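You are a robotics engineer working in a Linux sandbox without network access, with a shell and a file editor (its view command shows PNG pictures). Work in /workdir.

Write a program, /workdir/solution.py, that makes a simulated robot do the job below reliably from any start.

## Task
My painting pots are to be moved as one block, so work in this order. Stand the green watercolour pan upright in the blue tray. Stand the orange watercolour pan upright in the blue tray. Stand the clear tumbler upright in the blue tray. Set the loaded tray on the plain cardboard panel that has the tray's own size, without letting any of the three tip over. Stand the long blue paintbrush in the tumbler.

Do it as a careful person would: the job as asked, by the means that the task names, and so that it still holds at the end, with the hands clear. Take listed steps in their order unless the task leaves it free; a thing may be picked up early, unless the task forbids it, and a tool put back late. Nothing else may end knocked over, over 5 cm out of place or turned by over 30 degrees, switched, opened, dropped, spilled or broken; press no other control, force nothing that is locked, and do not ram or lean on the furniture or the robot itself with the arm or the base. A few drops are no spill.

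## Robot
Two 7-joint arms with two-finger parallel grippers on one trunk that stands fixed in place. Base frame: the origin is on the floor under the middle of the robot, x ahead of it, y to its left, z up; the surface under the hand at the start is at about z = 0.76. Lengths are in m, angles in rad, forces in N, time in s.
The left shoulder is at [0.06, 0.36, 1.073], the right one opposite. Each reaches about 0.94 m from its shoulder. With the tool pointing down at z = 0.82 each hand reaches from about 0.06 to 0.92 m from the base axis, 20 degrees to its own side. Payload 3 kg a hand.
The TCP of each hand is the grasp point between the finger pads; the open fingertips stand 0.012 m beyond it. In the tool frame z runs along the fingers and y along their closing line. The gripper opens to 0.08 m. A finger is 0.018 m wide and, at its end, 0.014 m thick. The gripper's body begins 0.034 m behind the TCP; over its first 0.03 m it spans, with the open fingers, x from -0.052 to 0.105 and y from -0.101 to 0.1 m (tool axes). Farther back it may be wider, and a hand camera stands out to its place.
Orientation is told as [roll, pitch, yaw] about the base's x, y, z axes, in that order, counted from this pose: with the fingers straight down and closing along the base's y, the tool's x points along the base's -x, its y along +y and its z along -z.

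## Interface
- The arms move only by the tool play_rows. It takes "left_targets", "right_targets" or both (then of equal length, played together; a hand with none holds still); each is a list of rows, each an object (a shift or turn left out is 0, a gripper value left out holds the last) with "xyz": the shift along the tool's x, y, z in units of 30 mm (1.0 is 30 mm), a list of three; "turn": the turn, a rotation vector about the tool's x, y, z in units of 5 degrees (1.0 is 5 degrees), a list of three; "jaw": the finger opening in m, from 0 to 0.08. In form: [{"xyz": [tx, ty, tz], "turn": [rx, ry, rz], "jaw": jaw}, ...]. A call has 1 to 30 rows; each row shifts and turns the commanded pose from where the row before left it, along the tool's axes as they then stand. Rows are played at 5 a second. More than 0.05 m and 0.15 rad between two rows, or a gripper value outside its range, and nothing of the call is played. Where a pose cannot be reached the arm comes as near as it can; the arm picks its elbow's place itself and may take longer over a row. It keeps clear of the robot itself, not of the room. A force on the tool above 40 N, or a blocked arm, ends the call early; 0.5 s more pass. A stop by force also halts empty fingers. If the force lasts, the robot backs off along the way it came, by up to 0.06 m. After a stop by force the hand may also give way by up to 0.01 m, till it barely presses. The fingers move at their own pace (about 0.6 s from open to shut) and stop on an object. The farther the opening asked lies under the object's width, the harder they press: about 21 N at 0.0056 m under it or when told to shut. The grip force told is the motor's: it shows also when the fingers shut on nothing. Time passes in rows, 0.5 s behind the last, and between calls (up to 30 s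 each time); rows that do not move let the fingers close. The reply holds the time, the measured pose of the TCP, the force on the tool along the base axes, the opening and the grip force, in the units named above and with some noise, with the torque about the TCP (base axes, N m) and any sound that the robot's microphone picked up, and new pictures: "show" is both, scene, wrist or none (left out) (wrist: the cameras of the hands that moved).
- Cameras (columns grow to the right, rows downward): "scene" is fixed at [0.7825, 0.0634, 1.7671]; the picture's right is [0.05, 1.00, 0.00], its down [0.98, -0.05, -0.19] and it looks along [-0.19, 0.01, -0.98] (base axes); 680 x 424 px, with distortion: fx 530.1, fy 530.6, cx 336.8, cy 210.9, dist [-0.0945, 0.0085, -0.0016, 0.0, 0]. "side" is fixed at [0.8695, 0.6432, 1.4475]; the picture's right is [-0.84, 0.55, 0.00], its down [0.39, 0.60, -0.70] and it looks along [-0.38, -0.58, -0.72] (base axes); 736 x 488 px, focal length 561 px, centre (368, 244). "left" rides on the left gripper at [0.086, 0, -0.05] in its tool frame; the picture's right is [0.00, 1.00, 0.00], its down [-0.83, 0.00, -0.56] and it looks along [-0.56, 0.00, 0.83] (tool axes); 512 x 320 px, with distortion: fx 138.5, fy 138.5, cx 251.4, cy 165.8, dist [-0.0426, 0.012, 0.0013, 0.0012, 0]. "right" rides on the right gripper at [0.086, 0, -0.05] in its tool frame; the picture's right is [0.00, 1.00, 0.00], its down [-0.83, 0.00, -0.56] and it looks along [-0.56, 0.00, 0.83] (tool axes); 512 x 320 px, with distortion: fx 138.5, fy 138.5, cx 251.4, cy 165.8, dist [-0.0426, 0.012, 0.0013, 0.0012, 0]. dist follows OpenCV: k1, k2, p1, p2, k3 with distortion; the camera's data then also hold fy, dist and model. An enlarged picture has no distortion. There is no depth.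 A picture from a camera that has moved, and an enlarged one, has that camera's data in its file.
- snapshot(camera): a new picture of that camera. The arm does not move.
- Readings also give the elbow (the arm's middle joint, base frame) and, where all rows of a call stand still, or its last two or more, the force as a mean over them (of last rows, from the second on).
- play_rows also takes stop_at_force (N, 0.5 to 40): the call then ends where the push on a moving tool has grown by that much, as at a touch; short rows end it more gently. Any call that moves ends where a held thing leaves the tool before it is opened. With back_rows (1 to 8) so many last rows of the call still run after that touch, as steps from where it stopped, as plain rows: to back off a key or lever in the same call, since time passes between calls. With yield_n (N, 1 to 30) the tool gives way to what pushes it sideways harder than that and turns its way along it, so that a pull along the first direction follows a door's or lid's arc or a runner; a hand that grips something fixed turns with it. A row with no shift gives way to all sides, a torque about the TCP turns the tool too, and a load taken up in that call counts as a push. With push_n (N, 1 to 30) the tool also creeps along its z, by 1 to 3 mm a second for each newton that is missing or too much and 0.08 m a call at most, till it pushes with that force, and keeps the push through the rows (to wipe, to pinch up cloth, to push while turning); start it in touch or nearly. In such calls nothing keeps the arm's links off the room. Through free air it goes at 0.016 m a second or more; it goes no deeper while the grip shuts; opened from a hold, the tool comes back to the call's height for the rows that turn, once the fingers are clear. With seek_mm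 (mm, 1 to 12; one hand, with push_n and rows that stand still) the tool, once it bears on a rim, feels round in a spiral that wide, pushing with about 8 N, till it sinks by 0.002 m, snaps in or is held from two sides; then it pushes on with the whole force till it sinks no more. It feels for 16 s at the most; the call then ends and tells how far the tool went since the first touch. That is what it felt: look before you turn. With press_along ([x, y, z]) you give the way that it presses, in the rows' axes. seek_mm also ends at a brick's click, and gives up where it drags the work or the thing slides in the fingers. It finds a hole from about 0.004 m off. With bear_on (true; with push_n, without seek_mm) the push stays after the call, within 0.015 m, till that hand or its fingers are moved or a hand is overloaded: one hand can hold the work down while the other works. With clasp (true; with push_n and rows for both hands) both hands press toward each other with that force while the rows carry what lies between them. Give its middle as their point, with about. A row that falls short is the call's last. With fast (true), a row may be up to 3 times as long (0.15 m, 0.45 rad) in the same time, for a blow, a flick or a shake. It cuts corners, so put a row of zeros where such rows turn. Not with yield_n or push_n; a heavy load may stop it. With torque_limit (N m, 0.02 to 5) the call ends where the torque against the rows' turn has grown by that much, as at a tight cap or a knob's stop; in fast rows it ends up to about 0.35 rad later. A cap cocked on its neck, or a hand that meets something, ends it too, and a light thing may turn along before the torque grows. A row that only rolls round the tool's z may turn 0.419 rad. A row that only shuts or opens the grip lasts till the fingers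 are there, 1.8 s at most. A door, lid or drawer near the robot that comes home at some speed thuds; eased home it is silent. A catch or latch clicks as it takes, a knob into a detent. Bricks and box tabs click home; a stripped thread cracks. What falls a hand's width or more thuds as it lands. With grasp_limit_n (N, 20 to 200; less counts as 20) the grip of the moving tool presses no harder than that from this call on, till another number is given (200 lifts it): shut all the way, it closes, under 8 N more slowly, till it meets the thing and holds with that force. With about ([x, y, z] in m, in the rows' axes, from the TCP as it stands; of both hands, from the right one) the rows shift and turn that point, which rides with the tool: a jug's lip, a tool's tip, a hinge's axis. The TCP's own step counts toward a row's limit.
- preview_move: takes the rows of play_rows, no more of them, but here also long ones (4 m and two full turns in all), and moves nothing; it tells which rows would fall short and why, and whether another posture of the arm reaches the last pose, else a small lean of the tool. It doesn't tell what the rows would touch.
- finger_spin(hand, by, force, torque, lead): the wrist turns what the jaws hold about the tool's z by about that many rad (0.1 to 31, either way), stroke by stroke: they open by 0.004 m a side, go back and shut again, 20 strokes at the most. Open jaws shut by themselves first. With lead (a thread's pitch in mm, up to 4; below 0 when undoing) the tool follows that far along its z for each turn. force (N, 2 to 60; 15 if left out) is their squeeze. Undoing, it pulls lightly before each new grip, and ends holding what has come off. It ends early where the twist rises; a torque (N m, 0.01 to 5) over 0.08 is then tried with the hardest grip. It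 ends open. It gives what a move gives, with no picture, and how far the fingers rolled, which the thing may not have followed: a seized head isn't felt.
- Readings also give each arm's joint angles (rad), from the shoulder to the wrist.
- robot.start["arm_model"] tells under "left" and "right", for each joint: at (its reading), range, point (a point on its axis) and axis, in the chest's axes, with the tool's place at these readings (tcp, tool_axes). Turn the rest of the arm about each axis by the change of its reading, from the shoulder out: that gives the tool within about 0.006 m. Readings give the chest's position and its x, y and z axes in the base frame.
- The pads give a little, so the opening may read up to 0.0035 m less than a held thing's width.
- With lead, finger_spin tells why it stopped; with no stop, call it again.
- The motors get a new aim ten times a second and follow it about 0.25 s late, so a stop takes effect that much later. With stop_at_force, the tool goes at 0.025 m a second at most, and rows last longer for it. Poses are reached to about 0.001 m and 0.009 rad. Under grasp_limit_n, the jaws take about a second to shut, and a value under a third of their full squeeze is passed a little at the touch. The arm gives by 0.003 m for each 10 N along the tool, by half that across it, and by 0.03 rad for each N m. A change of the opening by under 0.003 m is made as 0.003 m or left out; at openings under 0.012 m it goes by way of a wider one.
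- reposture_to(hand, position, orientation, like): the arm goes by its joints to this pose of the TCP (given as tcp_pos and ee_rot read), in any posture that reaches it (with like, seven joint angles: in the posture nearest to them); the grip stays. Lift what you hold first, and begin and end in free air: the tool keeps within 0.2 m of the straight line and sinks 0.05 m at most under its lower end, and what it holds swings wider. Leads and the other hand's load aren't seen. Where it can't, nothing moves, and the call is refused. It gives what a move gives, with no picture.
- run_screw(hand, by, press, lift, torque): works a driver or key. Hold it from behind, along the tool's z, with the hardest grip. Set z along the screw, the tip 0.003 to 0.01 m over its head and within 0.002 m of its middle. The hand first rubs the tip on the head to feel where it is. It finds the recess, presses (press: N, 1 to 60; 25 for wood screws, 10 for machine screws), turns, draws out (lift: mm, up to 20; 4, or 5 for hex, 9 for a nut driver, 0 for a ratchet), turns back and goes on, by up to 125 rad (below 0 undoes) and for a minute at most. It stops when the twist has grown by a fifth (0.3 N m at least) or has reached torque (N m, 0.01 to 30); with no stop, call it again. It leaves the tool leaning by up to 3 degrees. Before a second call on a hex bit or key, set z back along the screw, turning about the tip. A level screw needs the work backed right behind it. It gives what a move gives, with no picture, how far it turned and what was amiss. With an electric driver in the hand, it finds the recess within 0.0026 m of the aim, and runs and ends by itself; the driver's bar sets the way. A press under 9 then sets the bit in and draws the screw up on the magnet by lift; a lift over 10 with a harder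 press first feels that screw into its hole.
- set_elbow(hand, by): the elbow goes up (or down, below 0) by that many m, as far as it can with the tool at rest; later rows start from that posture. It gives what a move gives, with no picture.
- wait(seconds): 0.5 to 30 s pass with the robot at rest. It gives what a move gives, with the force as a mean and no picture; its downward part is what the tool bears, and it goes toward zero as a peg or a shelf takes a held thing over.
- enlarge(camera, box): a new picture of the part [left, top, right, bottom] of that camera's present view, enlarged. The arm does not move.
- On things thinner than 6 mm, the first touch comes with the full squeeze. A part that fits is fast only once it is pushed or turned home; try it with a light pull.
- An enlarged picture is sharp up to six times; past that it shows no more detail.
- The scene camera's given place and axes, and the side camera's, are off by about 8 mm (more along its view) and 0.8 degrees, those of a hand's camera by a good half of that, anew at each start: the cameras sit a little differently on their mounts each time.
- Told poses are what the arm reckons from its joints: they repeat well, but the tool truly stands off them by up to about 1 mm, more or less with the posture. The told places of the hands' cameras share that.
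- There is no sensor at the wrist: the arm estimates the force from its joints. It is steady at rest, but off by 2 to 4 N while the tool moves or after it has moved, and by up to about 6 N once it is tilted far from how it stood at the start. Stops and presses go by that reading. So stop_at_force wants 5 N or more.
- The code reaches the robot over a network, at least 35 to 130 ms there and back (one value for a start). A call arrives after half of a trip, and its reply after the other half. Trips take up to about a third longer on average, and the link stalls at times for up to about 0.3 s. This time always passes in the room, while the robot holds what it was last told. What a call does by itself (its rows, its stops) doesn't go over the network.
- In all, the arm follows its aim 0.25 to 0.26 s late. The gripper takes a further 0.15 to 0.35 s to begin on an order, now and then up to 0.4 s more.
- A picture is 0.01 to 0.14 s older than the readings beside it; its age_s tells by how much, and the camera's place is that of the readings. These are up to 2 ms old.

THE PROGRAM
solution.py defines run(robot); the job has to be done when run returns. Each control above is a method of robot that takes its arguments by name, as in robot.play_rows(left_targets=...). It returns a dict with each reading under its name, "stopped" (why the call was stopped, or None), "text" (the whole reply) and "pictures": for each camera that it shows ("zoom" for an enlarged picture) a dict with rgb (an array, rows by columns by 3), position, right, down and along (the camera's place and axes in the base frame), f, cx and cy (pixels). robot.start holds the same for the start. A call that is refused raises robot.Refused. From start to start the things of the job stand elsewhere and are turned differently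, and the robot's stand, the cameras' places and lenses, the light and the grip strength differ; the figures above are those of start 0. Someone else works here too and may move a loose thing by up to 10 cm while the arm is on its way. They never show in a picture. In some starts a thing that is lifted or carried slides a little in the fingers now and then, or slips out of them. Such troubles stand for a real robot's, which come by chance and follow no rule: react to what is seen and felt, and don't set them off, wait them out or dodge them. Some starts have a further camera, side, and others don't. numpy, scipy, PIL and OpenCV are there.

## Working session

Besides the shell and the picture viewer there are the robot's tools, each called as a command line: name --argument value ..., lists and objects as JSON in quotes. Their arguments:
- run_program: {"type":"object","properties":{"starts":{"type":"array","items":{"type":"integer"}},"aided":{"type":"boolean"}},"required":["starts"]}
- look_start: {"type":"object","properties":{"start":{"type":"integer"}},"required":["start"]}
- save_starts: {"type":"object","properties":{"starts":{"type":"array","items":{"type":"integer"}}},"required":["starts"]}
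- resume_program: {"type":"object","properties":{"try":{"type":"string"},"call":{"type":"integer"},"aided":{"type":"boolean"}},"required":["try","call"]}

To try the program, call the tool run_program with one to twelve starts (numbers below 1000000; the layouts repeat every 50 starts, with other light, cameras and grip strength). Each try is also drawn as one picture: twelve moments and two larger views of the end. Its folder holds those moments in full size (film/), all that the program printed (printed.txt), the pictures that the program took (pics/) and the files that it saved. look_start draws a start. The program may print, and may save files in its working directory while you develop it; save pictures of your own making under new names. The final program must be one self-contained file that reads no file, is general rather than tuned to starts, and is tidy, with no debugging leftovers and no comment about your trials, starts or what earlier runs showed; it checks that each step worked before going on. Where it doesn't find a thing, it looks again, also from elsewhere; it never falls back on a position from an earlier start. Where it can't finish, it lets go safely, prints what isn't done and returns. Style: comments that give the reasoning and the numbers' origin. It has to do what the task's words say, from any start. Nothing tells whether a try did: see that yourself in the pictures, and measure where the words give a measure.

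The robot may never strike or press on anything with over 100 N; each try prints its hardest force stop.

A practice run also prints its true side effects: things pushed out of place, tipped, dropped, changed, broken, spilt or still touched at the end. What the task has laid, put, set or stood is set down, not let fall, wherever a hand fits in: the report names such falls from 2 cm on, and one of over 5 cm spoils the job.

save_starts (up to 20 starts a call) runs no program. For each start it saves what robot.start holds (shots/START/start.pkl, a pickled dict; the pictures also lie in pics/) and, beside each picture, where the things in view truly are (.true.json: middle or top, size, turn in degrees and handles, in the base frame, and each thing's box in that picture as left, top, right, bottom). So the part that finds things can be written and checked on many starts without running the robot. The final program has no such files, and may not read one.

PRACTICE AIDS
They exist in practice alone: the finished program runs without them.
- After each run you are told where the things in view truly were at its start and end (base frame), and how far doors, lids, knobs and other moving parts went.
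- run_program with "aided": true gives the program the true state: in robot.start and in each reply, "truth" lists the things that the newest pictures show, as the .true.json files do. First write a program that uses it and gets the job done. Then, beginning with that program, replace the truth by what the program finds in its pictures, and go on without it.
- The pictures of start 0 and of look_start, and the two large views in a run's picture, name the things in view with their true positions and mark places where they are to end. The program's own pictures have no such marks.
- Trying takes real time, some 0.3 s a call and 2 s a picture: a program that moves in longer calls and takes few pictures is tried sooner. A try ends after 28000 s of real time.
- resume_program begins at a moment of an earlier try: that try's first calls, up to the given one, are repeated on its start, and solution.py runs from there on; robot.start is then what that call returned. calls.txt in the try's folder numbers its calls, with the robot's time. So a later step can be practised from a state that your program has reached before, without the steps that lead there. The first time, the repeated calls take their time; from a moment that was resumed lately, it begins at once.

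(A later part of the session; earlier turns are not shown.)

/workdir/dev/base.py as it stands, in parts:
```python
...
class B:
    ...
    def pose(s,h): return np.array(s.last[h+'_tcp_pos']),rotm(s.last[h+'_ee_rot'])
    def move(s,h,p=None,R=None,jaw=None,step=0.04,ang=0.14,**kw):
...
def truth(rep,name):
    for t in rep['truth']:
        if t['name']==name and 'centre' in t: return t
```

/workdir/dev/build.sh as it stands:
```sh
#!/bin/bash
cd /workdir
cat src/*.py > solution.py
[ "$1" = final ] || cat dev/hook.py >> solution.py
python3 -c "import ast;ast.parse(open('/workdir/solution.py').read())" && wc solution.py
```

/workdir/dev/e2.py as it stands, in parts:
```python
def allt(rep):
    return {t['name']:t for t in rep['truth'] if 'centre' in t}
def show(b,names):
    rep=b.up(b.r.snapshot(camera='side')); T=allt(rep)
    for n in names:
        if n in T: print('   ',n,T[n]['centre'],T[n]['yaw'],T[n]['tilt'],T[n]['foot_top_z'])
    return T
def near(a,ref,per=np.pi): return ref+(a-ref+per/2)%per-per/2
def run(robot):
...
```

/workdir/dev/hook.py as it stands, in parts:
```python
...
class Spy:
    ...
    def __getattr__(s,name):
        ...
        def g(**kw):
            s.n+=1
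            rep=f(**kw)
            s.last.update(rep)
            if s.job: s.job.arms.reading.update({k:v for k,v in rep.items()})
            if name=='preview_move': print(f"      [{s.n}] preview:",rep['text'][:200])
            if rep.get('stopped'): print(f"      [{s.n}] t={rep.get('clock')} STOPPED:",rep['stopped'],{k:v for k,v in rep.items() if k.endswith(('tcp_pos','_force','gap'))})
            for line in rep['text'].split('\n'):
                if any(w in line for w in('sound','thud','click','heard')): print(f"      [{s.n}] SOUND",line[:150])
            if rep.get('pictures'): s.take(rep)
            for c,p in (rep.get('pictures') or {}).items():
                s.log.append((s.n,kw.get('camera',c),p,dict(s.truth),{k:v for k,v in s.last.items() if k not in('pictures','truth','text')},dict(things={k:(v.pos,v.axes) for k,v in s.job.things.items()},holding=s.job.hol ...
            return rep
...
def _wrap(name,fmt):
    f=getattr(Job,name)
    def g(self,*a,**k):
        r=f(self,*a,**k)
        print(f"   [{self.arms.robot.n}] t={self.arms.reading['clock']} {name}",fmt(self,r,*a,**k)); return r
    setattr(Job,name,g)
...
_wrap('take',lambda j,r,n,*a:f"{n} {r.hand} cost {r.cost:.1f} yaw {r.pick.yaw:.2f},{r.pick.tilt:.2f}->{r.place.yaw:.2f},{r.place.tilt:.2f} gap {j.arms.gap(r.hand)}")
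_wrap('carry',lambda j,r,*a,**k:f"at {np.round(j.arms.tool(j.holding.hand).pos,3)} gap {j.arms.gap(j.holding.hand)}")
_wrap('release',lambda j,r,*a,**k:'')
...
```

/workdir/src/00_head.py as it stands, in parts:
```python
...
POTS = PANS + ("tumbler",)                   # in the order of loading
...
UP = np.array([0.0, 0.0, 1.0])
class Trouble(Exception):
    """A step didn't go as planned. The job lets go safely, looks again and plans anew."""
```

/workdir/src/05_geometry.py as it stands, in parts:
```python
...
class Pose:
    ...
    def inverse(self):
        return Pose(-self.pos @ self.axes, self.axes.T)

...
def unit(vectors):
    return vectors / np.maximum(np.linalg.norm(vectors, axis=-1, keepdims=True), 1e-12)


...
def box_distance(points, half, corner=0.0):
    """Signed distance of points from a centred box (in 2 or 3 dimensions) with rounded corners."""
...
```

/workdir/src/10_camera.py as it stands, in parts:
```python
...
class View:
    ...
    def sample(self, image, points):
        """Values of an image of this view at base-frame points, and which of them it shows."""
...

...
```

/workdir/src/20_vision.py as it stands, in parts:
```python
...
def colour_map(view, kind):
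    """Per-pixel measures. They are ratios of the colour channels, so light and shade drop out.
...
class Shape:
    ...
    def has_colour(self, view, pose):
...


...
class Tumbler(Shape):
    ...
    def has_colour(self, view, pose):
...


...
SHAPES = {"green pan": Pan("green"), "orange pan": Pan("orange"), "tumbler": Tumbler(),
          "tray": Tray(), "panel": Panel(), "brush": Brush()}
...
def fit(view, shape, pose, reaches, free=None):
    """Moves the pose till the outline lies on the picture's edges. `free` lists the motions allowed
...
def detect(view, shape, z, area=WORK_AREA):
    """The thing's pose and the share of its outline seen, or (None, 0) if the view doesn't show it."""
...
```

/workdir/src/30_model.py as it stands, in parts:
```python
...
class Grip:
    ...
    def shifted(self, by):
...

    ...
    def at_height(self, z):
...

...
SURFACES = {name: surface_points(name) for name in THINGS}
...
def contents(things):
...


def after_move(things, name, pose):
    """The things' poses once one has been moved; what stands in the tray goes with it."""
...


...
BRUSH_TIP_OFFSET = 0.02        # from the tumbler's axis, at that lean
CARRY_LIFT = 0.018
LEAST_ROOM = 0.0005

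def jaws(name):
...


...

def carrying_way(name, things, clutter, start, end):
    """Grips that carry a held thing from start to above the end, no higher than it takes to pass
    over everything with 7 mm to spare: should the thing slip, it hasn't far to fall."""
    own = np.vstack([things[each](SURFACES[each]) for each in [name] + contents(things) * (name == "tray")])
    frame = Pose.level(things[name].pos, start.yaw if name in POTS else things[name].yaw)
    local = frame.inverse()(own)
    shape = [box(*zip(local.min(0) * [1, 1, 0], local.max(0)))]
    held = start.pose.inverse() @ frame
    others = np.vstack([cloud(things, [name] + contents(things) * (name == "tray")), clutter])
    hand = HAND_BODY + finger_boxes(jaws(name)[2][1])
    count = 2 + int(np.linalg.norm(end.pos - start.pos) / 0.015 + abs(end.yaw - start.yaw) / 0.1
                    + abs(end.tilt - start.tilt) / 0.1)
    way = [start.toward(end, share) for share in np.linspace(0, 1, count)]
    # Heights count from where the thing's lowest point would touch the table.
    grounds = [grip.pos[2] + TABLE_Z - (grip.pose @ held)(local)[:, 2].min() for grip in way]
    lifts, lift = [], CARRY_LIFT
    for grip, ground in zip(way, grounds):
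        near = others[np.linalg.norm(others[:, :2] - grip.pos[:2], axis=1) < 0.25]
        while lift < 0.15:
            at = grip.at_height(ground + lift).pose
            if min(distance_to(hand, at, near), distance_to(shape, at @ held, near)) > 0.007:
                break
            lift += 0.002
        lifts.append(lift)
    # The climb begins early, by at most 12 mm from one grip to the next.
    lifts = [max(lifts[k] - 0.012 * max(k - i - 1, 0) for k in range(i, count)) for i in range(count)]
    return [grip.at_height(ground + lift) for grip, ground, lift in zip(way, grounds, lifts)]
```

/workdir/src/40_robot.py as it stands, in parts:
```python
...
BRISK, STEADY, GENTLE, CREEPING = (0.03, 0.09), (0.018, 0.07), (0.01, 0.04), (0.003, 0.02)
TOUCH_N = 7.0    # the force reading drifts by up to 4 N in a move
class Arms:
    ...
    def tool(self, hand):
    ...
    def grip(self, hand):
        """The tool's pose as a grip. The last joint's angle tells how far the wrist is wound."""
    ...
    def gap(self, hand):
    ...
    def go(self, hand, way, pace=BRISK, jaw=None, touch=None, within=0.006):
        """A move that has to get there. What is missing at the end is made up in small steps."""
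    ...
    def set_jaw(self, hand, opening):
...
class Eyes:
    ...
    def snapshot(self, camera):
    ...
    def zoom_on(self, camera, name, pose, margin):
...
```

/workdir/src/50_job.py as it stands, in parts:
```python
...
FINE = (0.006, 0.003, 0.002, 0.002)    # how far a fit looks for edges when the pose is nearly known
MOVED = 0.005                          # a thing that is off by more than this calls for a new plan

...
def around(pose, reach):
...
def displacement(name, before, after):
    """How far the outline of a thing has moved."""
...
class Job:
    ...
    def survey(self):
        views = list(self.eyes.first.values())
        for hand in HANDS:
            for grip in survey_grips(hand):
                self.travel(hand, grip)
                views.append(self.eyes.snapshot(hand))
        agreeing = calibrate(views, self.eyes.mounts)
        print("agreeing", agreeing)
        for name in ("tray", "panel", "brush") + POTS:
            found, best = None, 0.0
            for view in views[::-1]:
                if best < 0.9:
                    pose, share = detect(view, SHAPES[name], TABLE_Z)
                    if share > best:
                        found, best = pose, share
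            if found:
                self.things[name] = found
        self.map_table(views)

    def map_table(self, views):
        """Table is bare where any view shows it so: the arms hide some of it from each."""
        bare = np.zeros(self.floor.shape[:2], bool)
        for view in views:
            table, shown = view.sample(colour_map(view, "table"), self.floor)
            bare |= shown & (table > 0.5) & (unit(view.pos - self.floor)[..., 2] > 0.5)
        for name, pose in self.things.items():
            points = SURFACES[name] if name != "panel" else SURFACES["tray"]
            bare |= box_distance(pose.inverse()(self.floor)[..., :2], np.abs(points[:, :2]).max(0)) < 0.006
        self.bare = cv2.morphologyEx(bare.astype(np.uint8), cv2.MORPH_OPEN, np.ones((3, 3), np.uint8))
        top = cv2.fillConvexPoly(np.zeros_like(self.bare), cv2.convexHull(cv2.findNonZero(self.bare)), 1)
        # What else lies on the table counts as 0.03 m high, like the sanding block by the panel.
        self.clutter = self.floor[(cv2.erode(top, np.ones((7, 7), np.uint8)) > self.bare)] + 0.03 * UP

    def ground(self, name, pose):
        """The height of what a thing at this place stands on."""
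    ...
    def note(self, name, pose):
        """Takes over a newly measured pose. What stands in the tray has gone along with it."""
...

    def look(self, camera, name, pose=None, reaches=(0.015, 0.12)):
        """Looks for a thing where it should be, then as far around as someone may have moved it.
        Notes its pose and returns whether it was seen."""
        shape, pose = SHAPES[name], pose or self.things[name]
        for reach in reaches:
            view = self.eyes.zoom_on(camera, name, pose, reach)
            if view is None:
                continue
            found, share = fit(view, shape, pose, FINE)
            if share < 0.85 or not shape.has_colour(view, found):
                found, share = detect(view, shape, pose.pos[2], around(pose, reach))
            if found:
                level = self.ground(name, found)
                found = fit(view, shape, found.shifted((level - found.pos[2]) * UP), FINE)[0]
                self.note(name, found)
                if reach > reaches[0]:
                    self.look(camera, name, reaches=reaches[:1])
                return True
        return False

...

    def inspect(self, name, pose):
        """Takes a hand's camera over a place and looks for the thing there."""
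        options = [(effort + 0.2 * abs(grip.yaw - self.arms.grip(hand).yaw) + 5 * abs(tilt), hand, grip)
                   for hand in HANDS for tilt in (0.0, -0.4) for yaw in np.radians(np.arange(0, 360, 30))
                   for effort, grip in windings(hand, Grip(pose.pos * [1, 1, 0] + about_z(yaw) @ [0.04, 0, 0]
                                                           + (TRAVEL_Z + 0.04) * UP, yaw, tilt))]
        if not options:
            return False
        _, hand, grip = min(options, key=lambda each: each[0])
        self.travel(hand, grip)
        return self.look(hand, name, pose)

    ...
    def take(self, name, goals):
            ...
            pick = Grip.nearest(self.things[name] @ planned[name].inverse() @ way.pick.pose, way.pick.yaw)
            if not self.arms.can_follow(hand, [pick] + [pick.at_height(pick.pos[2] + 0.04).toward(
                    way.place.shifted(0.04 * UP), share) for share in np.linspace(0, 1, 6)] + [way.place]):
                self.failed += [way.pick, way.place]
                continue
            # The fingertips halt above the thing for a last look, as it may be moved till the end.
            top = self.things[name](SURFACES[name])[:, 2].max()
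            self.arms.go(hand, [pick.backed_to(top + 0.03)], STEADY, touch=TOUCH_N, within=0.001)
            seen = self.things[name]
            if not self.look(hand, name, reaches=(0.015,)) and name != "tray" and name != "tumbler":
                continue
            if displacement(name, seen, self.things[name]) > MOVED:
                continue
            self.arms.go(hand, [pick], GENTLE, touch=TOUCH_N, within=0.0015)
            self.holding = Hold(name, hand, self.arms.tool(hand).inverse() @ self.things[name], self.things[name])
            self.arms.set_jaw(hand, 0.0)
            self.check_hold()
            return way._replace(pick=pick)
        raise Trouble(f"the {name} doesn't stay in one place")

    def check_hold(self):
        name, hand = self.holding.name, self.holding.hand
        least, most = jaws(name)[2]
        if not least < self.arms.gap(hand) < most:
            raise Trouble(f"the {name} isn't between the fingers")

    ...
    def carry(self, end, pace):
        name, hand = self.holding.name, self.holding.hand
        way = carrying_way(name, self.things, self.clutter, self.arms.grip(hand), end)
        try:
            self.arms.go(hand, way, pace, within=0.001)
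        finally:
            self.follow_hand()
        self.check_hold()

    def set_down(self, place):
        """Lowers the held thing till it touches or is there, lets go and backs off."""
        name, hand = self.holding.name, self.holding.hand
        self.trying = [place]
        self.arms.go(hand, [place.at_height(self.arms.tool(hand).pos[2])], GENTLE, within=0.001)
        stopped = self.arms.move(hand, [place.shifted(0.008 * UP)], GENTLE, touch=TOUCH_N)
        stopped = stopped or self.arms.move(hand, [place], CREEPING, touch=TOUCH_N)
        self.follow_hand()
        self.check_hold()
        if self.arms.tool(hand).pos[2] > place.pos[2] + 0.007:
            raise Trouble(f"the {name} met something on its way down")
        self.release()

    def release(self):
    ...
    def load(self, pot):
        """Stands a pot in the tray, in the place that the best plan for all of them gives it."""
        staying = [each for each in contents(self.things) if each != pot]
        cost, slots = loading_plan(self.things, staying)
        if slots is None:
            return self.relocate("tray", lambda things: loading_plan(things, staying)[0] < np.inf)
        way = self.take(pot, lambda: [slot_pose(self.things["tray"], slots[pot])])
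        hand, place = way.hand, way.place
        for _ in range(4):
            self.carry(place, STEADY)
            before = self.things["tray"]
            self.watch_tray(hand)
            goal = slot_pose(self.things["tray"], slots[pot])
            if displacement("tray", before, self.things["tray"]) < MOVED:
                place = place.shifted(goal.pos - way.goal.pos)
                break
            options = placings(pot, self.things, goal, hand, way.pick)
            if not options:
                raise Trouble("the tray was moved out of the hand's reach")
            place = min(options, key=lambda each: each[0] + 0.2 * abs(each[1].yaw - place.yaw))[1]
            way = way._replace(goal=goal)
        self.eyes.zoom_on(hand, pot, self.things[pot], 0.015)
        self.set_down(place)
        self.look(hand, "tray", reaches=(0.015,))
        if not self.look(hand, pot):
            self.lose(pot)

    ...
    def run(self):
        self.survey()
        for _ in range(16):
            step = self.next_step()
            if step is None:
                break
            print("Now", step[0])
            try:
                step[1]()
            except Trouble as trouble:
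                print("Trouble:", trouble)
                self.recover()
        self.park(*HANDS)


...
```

View /workdir/dev/v.png

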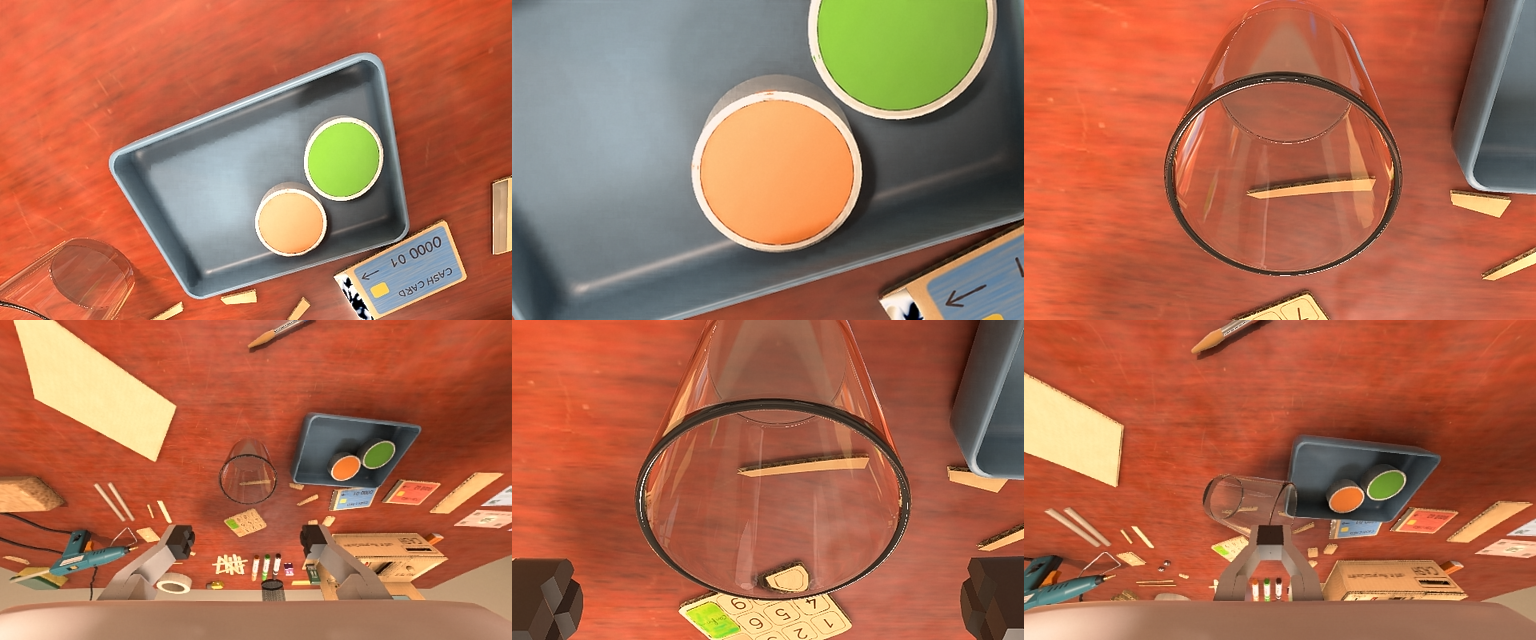

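```bash
cd /workdir && cat > dev/e4.py <<'E'
def run(robot):
    b=B(robot)
    p,R=b.pose('left')
    for i in range(12):
        rep=b.move('left',p+[0,0,0.005*(i+1)],R)
        T=show(b,['tumbler'])
        if rep['stopped']:
            show(b,['tumbler']); break
E
cat dev/base.py dev/e4.py > solution.py; sed -i 's/^def run(robot):\n    b=B(robot); T=allt//' solution.py
python3 - <<'E'
b=open('/workdir/dev/base.py').read(); e2=open('/workdir/dev/e2.py').read()
helper=e2[:e2.index('def near')]
open('/workdir/dev/base.py','w').write(b+helper if 'def allt' not in b else b)
E
cat dev/base.py dev/e4.py > solution.py
```

```text
(no output)
```

resume_program --try "007_start2" --call 77 --aided true

```text
start 2: the program ran to its end; ended at 138 s after 24 calls; force stops 0; side effects: water glass is still touched; picture: runs/008_start2/film.png
truly, at the start (base frame, m): green watercolour pan middle [0.608, 0.443, 0.769], turned 91.0 degrees; parts tray top [0.716, 0.164, 0.764], turned -94.0 degrees; orange watercolour pan middle [0.545, 0.368, 0.769], turned 10.0 degrees; tumbler middle [0.723, 0.018, 0.802], turned 120.0 degrees; parts tray middle [0.716, 0.164, 0.775], turned -94.0 degrees; cardboard panel top [0.65, -0.17, 0.763], turned 54.0 degrees; art brush middle [0.555, 0.122, 0.765], turned -68.0 degrees; water glass top [0.723, 0.018, 0.772], turned 120.0 degrees; cardboard panel middle [0.65, -0.17, 0.761], turned 54.0 degrees; cardboard trimming middle [0.778, 0.03, 0.761], turned -82.0 degrees; cardboard trimming middle [0.785, 0.105, 0.761], turned -102.0 degrees; short craft stick middle [0.855, -0.165, 0.761], turned 0.0 degrees
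truly, at the end (base frame, m): green watercolour pan middle [0.715, 0.211, 0.773], turned 91.0 degrees; parts tray top [0.716, 0.164, 0.764], turned -94.0 degrees; orange watercolour pan middle [0.738, 0.17, 0.773], turned 7.0 degrees; tumbler middle [0.722, 0.02, 0.847], turned 122.0 degrees; parts tray middle [0.716, 0.164, 0.775], turned -94.0 degrees; cardboard panel top [0.65, -0.17, 0.763], turned 54.0 degrees; art brush middle [0.555, 0.122, 0.765], turned -68.0 degrees; water glass top [0.722, 0.02, 0.817], turned 122.0 degrees; cardboard trimming middle [0.778, 0.03, 0.761], turned -82.0 degrees; cardboard trimming middle [0.785, 0.105, 0.761], turned -102.0 degrees; cardboard trimming middle [0.82, 0.135, 0.761], turned -55.0 degrees; cardboard keypad middle [0.889, 0.01, 0.761], turned -61.0 degrees; confirm key middle [0.89, -0.021, 0.761], turned -61.0 degrees; cardboard panel middle [0.65, -0.17, 0.761], turned 54.0 degrees; short craft stick middle [0.855, -0.165, 0.761], turned 0.0 degrees; cardboard cash card middle [0.815, 0.225, 0.761], turned -82.0 degrees
truly, parts that move: springy stick end turns from 0 (shut) to 12 (open) degrees: -0 at the start, -0 to -0 on the way, -0 at the end; confirm push button slides from 0 (shut) to 2 (open) mm: -0 at the start, -0 to -0 on the way, -0 at the end
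left err [-0.3  0.2 -1.2] rot [0. 0. 0.] F [-0.7, -2.2, -3.9] M [0.15, 0.06, -0.01] gap 0.0635 32.1 t 127.6
    tumbler [0.723, 0.019, 0.806] 120.0 0 [0.764, 0.849]
left err [0.6 0.2 1.7] rot [0. 0. 0.] F [-0.3, -2.2, -4.6] M [0.17, -0.04, 0.08] gap 0.0635 32.0 t 128.5
    tumbler [0.724, 0.019, 0.814] 120.0 0 [0.772, 0.857]
left err [ 0.4 -0.4  0.6] rot [-0.002 -0.003 -0.   ] F [0.4, -1.7, -0.1] M [0.0, 0.06, 0.11] gap 0.0642 32.3 t 130.2
    tumbler [0.722, 0.018, 0.802] 122.0 0 [0.76, 0.845]
left err [-0.5  0.1 -1.7] rot [-0.002  0.008  0.   ] F [0.9, -0.9, -2.6] M [-0.04, 0.24, -0.04] gap 0.0642 31.8 t 131.1
    tumbler [0.721, 0.018, 0.806] 122.0 1 [0.763, 0.848]
left err [0.4 0.  0.8] rot [-0.002 -0.001  0.   ] F [0.8, 0.5, -3.0] M [-0.19, 0.13, 0.04] gap 0.0642 31.7 t 132.0
    tumbler [0.722, 0.018, 0.813] 122.0 0 [0.77, 0.855]
left err [-0.2  0.  -0.4] rot [-0.002 -0.001  0.   ] F [0.5, 0.6, -3.1] M [-0.12, 0.06, 0.07] gap 0.0642 32.3 t 132.9
    tumbler [0.722, 0.019, 0.817] 122.0 0 [0.774, 0.859]
left err [0.  0.1 0.2] rot [-0.002 -0.001  0.   ] F [1.8, 0.5, -3.0] M [-0.17, 0.14, 0.08] gap 0.0642 32.3 t 133.8
    tumbler [0.722, 0.019, 0.822] 122.0 0 [0.78, 0.865]
left err [ 0.1 -0.3  0.5] rot [ 0.007 -0.001 -0.   ] F [1.9, 1.4, -2.9] M [-0.16, 0.11, 0.03] gap 0.0642 32.1 t 134.7
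    tumbler [0.722, 0.019, 0.827] 122.0 1 [0.785, 0.87]
left err [-0.3 -0.5 -0.6] rot [-0.002 -0.001  0.   ] F [1.5, 0.1, -2.9] M [-0.11, 0.35, -0.15] gap 0.0642 31.8 t 135.5
    tumbler [0.722, 0.018, 0.831] 122.0 0 [0.789, 0.874]
left err [-0.2  0.5 -0.1] rot [-0.002 -0.001  0.   ] F [1.8, -0.3, -4.0] M [-0.07, 0.22, -0.14] gap 0.0642 31.8 t 136.4
    tumbler [0.722, 0.019, 0.837] 122.0 0 [0.794, 0.879]
left err [-0.1 -0.6  0.6] rot [-0.002 -0.001  0.   ] F [1.8, 0.4, -3.8] M [-0.15, 0.24, 0.06] gap 0.0642 32.0 t 137.3
    tumbler [0.722, 0.018, 0.842] 122.0 0 [0.8, 0.885]
left err [0.2 1.2 0.1] rot [ 0.005  0.006 -0.   ] F [2.2, 0.1, -3.8] M [0.04, 0.31, 0.04] gap 0.0642 31.9 t 138.2
    tumbler [0.722, 0.02, 0.847] 122.0 1 [0.804, 0.89]
```

```bash
cd /workdir && python3 - <<'E'
m=open('src/30_model.py').read()
m=m.replace("    lifts, lift = [], CARRY_LIFT\n","    lifts, lift = [], max(carry_lift(name), start.pos[2] - grounds[0] - 0.002)\n")
m=m.replace("CARRY_LIFT = 0.018\n","")
m=m.replace('''def carrying_way(''','''def carry_lift(name):
    """A tumbler that slips has to fall clear of the fingers (they reach 31 mm down it), or they would
    drag it over. The tray is kept lowest, since nothing in it may tip."""
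    return {"tumbler": 0.042, "tray": 0.016}.get(name, 0.025)


def carrying_way(''')
open('src/30_model.py','w').write(m)

j=open('src/50_job.py').read()
j=j.replace('''        bare = np.zeros(self.floor.shape[:2], bool)
        for view in views:
            table, shown = view.sample(colour_map(view, "table"), self.floor)
            bare |= shown & (table > 0.5) & (unit(view.pos - self.floor)[..., 2] > 0.5)
        for name, pose in self.things.items():
            points = SURFACES[name] if name != "panel" else SURFACES["tray"]
            bare |= box_distance(pose.inverse()(self.floor)[..., :2], np.abs(points[:, :2]).max(0)) < 0.006
        self.bare = cv2.morphologyEx(bare.astype(np.uint8), cv2.MORPH_OPEN, np.ones((3, 3), np.uint8))
        top = cv2.fillConvexPoly(np.zeros_like(self.bare), cv2.convexHull(cv2.findNonZero(self.bare)), 1)
        # What else lies on the table counts as 0.03 m high, like the sanding block by the panel.
        self.clutter = self.floor[(cv2.erode(top, np.ones((7, 7), np.uint8)) > self.bare)] + 0.03 * UP
''','''        def seen_through(points):
            clear = np.zeros(points.shape[:2], bool)
            for view in views:
                table, shown = view.sample(colour_map(view, "table"), points)
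                clear |= shown & (table > 0.5) & (unit(view.pos - points)[..., 2] > 0.4)
            for name, pose in self.things.items():
                half = np.abs(SURFACES["tray" if name == "panel" else name][:, :2]).max(0)
                clear |= box_distance(pose.inverse()(points)[..., :2], half) < 0.006
            return cv2.morphologyEx(clear.astype(np.uint8), cv2.MORPH_OPEN, np.ones((3, 3), np.uint8))

        self.bare = seen_through(self.floor)
        top = cv2.fillConvexPoly(np.zeros_like(self.bare), cv2.convexHull(cv2.findNonZero(self.bare)), 1)
        # What no view sees through at 0.02 m up counts as 0.03 m high, like the sanding block.
        tall = cv2.erode(top, np.ones((9, 9), np.uint8)) > (self.bare | seen_through(self.floor + 0.02 * UP))
        self.clutter = self.floor[tall] + 0.03 * UP
''')
a=j.index('    def look(self'); b=j.index('    def inspect(')
j=j[:a]+'''    def sight(self, camera, name, pose, reach):
        """The thing's pose, if an enlarged picture shows it within `reach` of the given one."""
        shape = SHAPES[name]
        view = self.eyes.zoom_on(camera, name, pose, reach)
        if view is None:
            return None
        found, share = fit(view, shape, pose, FINE)
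        if share < 0.85 or not shape.has_colour(view, found):
            found, share = detect(view, shape, pose.pos[2], around(pose, reach))
        return found and fit(view, shape, found.shifted((self.ground(name, found) - found.pos[2]) * UP), FINE)[0]

    def look(self, camera, name, pose=None, ignoring=0.0):
        """Looks for a thing where it should be, then as far around as someone may have moved it.
        Notes its pose, unless that has changed by less than `ignoring`. Returns whether it was seen."""
        pose = pose or self.things[name]
        found = self.sight(camera, name, pose, NEAR)
        if found is None:
            found = self.sight(camera, name, pose, FAR)
            found = found and (self.sight(camera, name, found, NEAR) or found)
        if found and displacement(name, pose, found) >= ignoring:
            self.note(name, found)
        return found is not None

    def check_neighbours(self, hand, name, spot):
        """Makes sure of whatever could be in the hand's way at that spot, had it been moved by 0.1 m.
        Seen from the side their places are rough, so only a clear change counts."""
        others = [other for other in ("tray", "brush") + POTS
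                  if other in self.things and other != name and other not in contents(self.things)
                  and np.linalg.norm(self.things[other].pos[:2] - spot[:2])
                  < (0.26 if other == "tumbler" else 0.14 + SHAPES[other].size)]
        view = self.eyes.snapshot(hand) if others else None
        for other in others:
            if fit(view, SHAPES[other], self.things[other], FINE)[1] < 0.6:
                self.look(hand, other, ignoring=0.012)

'''+j[b:]
j=j.replace('''MOVED = 0.005 ''','''NEAR, FAR = 0.015, 0.12                # how far off a thing is looked for: by my error, or if moved
MOVED = 0.005 ''')
j=j.replace('''            seen = self.things[name]
            if not self.look(hand, name, reaches=(0.015,)) and name != "tray" and name != "tumbler":
                continue
            if displacement(name, seen, self.things[name]) > MOVED:
                continue
''','''            seen = self.sight(hand, name, self.things[name], NEAR)
            if seen is None and name != "tray" or seen and displacement(name, self.things[name], seen) > MOVED:
                continue
''')
j=j.replace('''            self.arms.set_jaw(hand, 0.0)
            self.check_hold()
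            return way._replace(pick=pick)
''','''            self.arms.set_jaw(hand, 0.0)
            self.check_hold()
            self.follow(pick.shifted(carry_lift(name) * UP), pace=GENTLE)
            return way._replace(pick=pick)
''')
a=j.index('    def check_hold('); b=j.index('    def set_down(')
j=j[:a]+'''    def in_fingers(self):
        least, most = jaws(self.holding.name)[2]
        return least < self.arms.gap(self.holding.hand) < most

    def check_hold(self):
        name, hand = self.holding.name, self.holding.hand
        if not self.in_fingers():
            raise Trouble(f"the {name} isn't between the fingers")
        self.eyes.zoom_on(hand, name, self.things[name], 0.02)

    def follow_hand(self):
        """Notes that the held thing is where the hand has it."""
        name, hand, pose, _ = self.holding
        self.things = after_move(self.things, name, self.arms.tool(hand) @ pose)

    def follow(self, *way, pace):
        try:
            self.arms.go(self.holding.hand, way, pace, within=0.001)
        finally:
            self.follow_hand()
        self.check_hold()

    def carry(self, end, pace):
        name, hand = self.holding.name, self.holding.hand
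        way = carrying_way(name, self.things, self.clutter, self.arms.grip(hand), end)
        if name == "tray":
            for part in np.array_split(np.array(way), 1 + len(way) // 14):
                self.follow(*part, pace=pace)
        else:
            self.follow(*way, pace=pace)

'''+j[b:]
j=j.replace('''        self.follow_hand()
        self.check_hold()
        if self.arms.tool(hand).pos[2] > place''','''        self.follow_hand()
        if not self.in_fingers() or self.arms.tool(hand).pos[2] > place''')
j=j.replace('''        self.eyes.zoom_on(hand, pot, self.things[pot], 0.015)
        self.set_down(place)
        self.look(hand, "tray", reaches=(0.015,))
''','''        self.set_down(place)
        self.look(hand, "tray")
''')
j=j.replace('''            self.eyes.snapshot(hand)
            self.release()
''','''            self.eyes.snapshot(hand)
            self.eyes.zoom_on(self.eyes.fixed[-1], name, self.things[name], 0.1)
            if self.in_fingers():
                origin = self.holding.origin
                if np.linalg.norm(self.arms.tool(hand).pos[:2] - origin.pos[:2]) > 0.01 and name != "tray":
                    here = self.arms.grip(hand).shifted(0.02 * UP)
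                    self.arms.move(hand, [here, origin.at_height(here.pos[2])], STEADY)
                self.arms.move(hand, [self.arms.grip(hand).at_height(origin.pos[2])], GENTLE, touch=TOUCH_N)
                self.follow_hand()
            self.release()
''')
j=j.replace("@ self.things[name], self.things[name])","@ self.things[name], pick)")
j=j.replace('''                print("Trouble:", trouble)
''','''                print("Trouble:", trouble)
                if "nowhere" in str(trouble):
                    break
''')
open('src/50_job.py','w').write(j)

h=open('dev/hook.py').read()
h=h.replace('''def run(robot):''','''_ch=Job.check_hold
def check_hold(self):
    _ch(self)
    spy=self.arms.robot; n=self.holding.name; t=spy.truth[n]
    if n=='tray':
        self.eyes.zoom_on(self.eyes.fixed[-1],n,self.things[n],0.05); t=spy.truth[n]
    mid={'tumbler':0.0425,'tray':0.015,'brush':0.005}.get(n,0.009)
    d=self.things[n](mid*UP)-t['centre']; dt=abs(np.degrees(self.things[n].tilt)-t['tilt'])
    if np.linalg.norm(d)>0.003 or dt>2.5: print(f"      [{spy.n}] SLID {n} {np.round(-d*1000,1)} tilt {dt:.0f}")
    if np.linalg.norm(d)>0.008 or dt>8: raise Trouble('slid (truth)')
Job.check_hold=check_hold
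def run(robot):''')
h=h.replace('''            if name=='preview_move': print(''','''            if name=='preview_move' and 'every row' not in rep['text']: print(''')
h=h.replace('''{k:v for k,v in rep.items() if k.endswith(('tcp_pos','_force','gap'))})''','''{k:v for k,v in rep.items() if k.endswith(('tcp_pos','_force','gap')) and k[:4]==list(kw)[0][:4]})''')
h=h.replace("holding=s.job.holding and (s.job.holding.name,s.job.holding.hand)","holding=s.job.holding and (s.job.holding.name,s.job.holding.hand,s.job.holding.pose.pos,s.job.holding.pose.axes)")
h=h.replace("_wrap('carry',","_wrap('follow',")
open('dev/hook.py','w').write(h)
E
dev/build.sh dev
```

```text
 1592  9439 78603 solution.py
```

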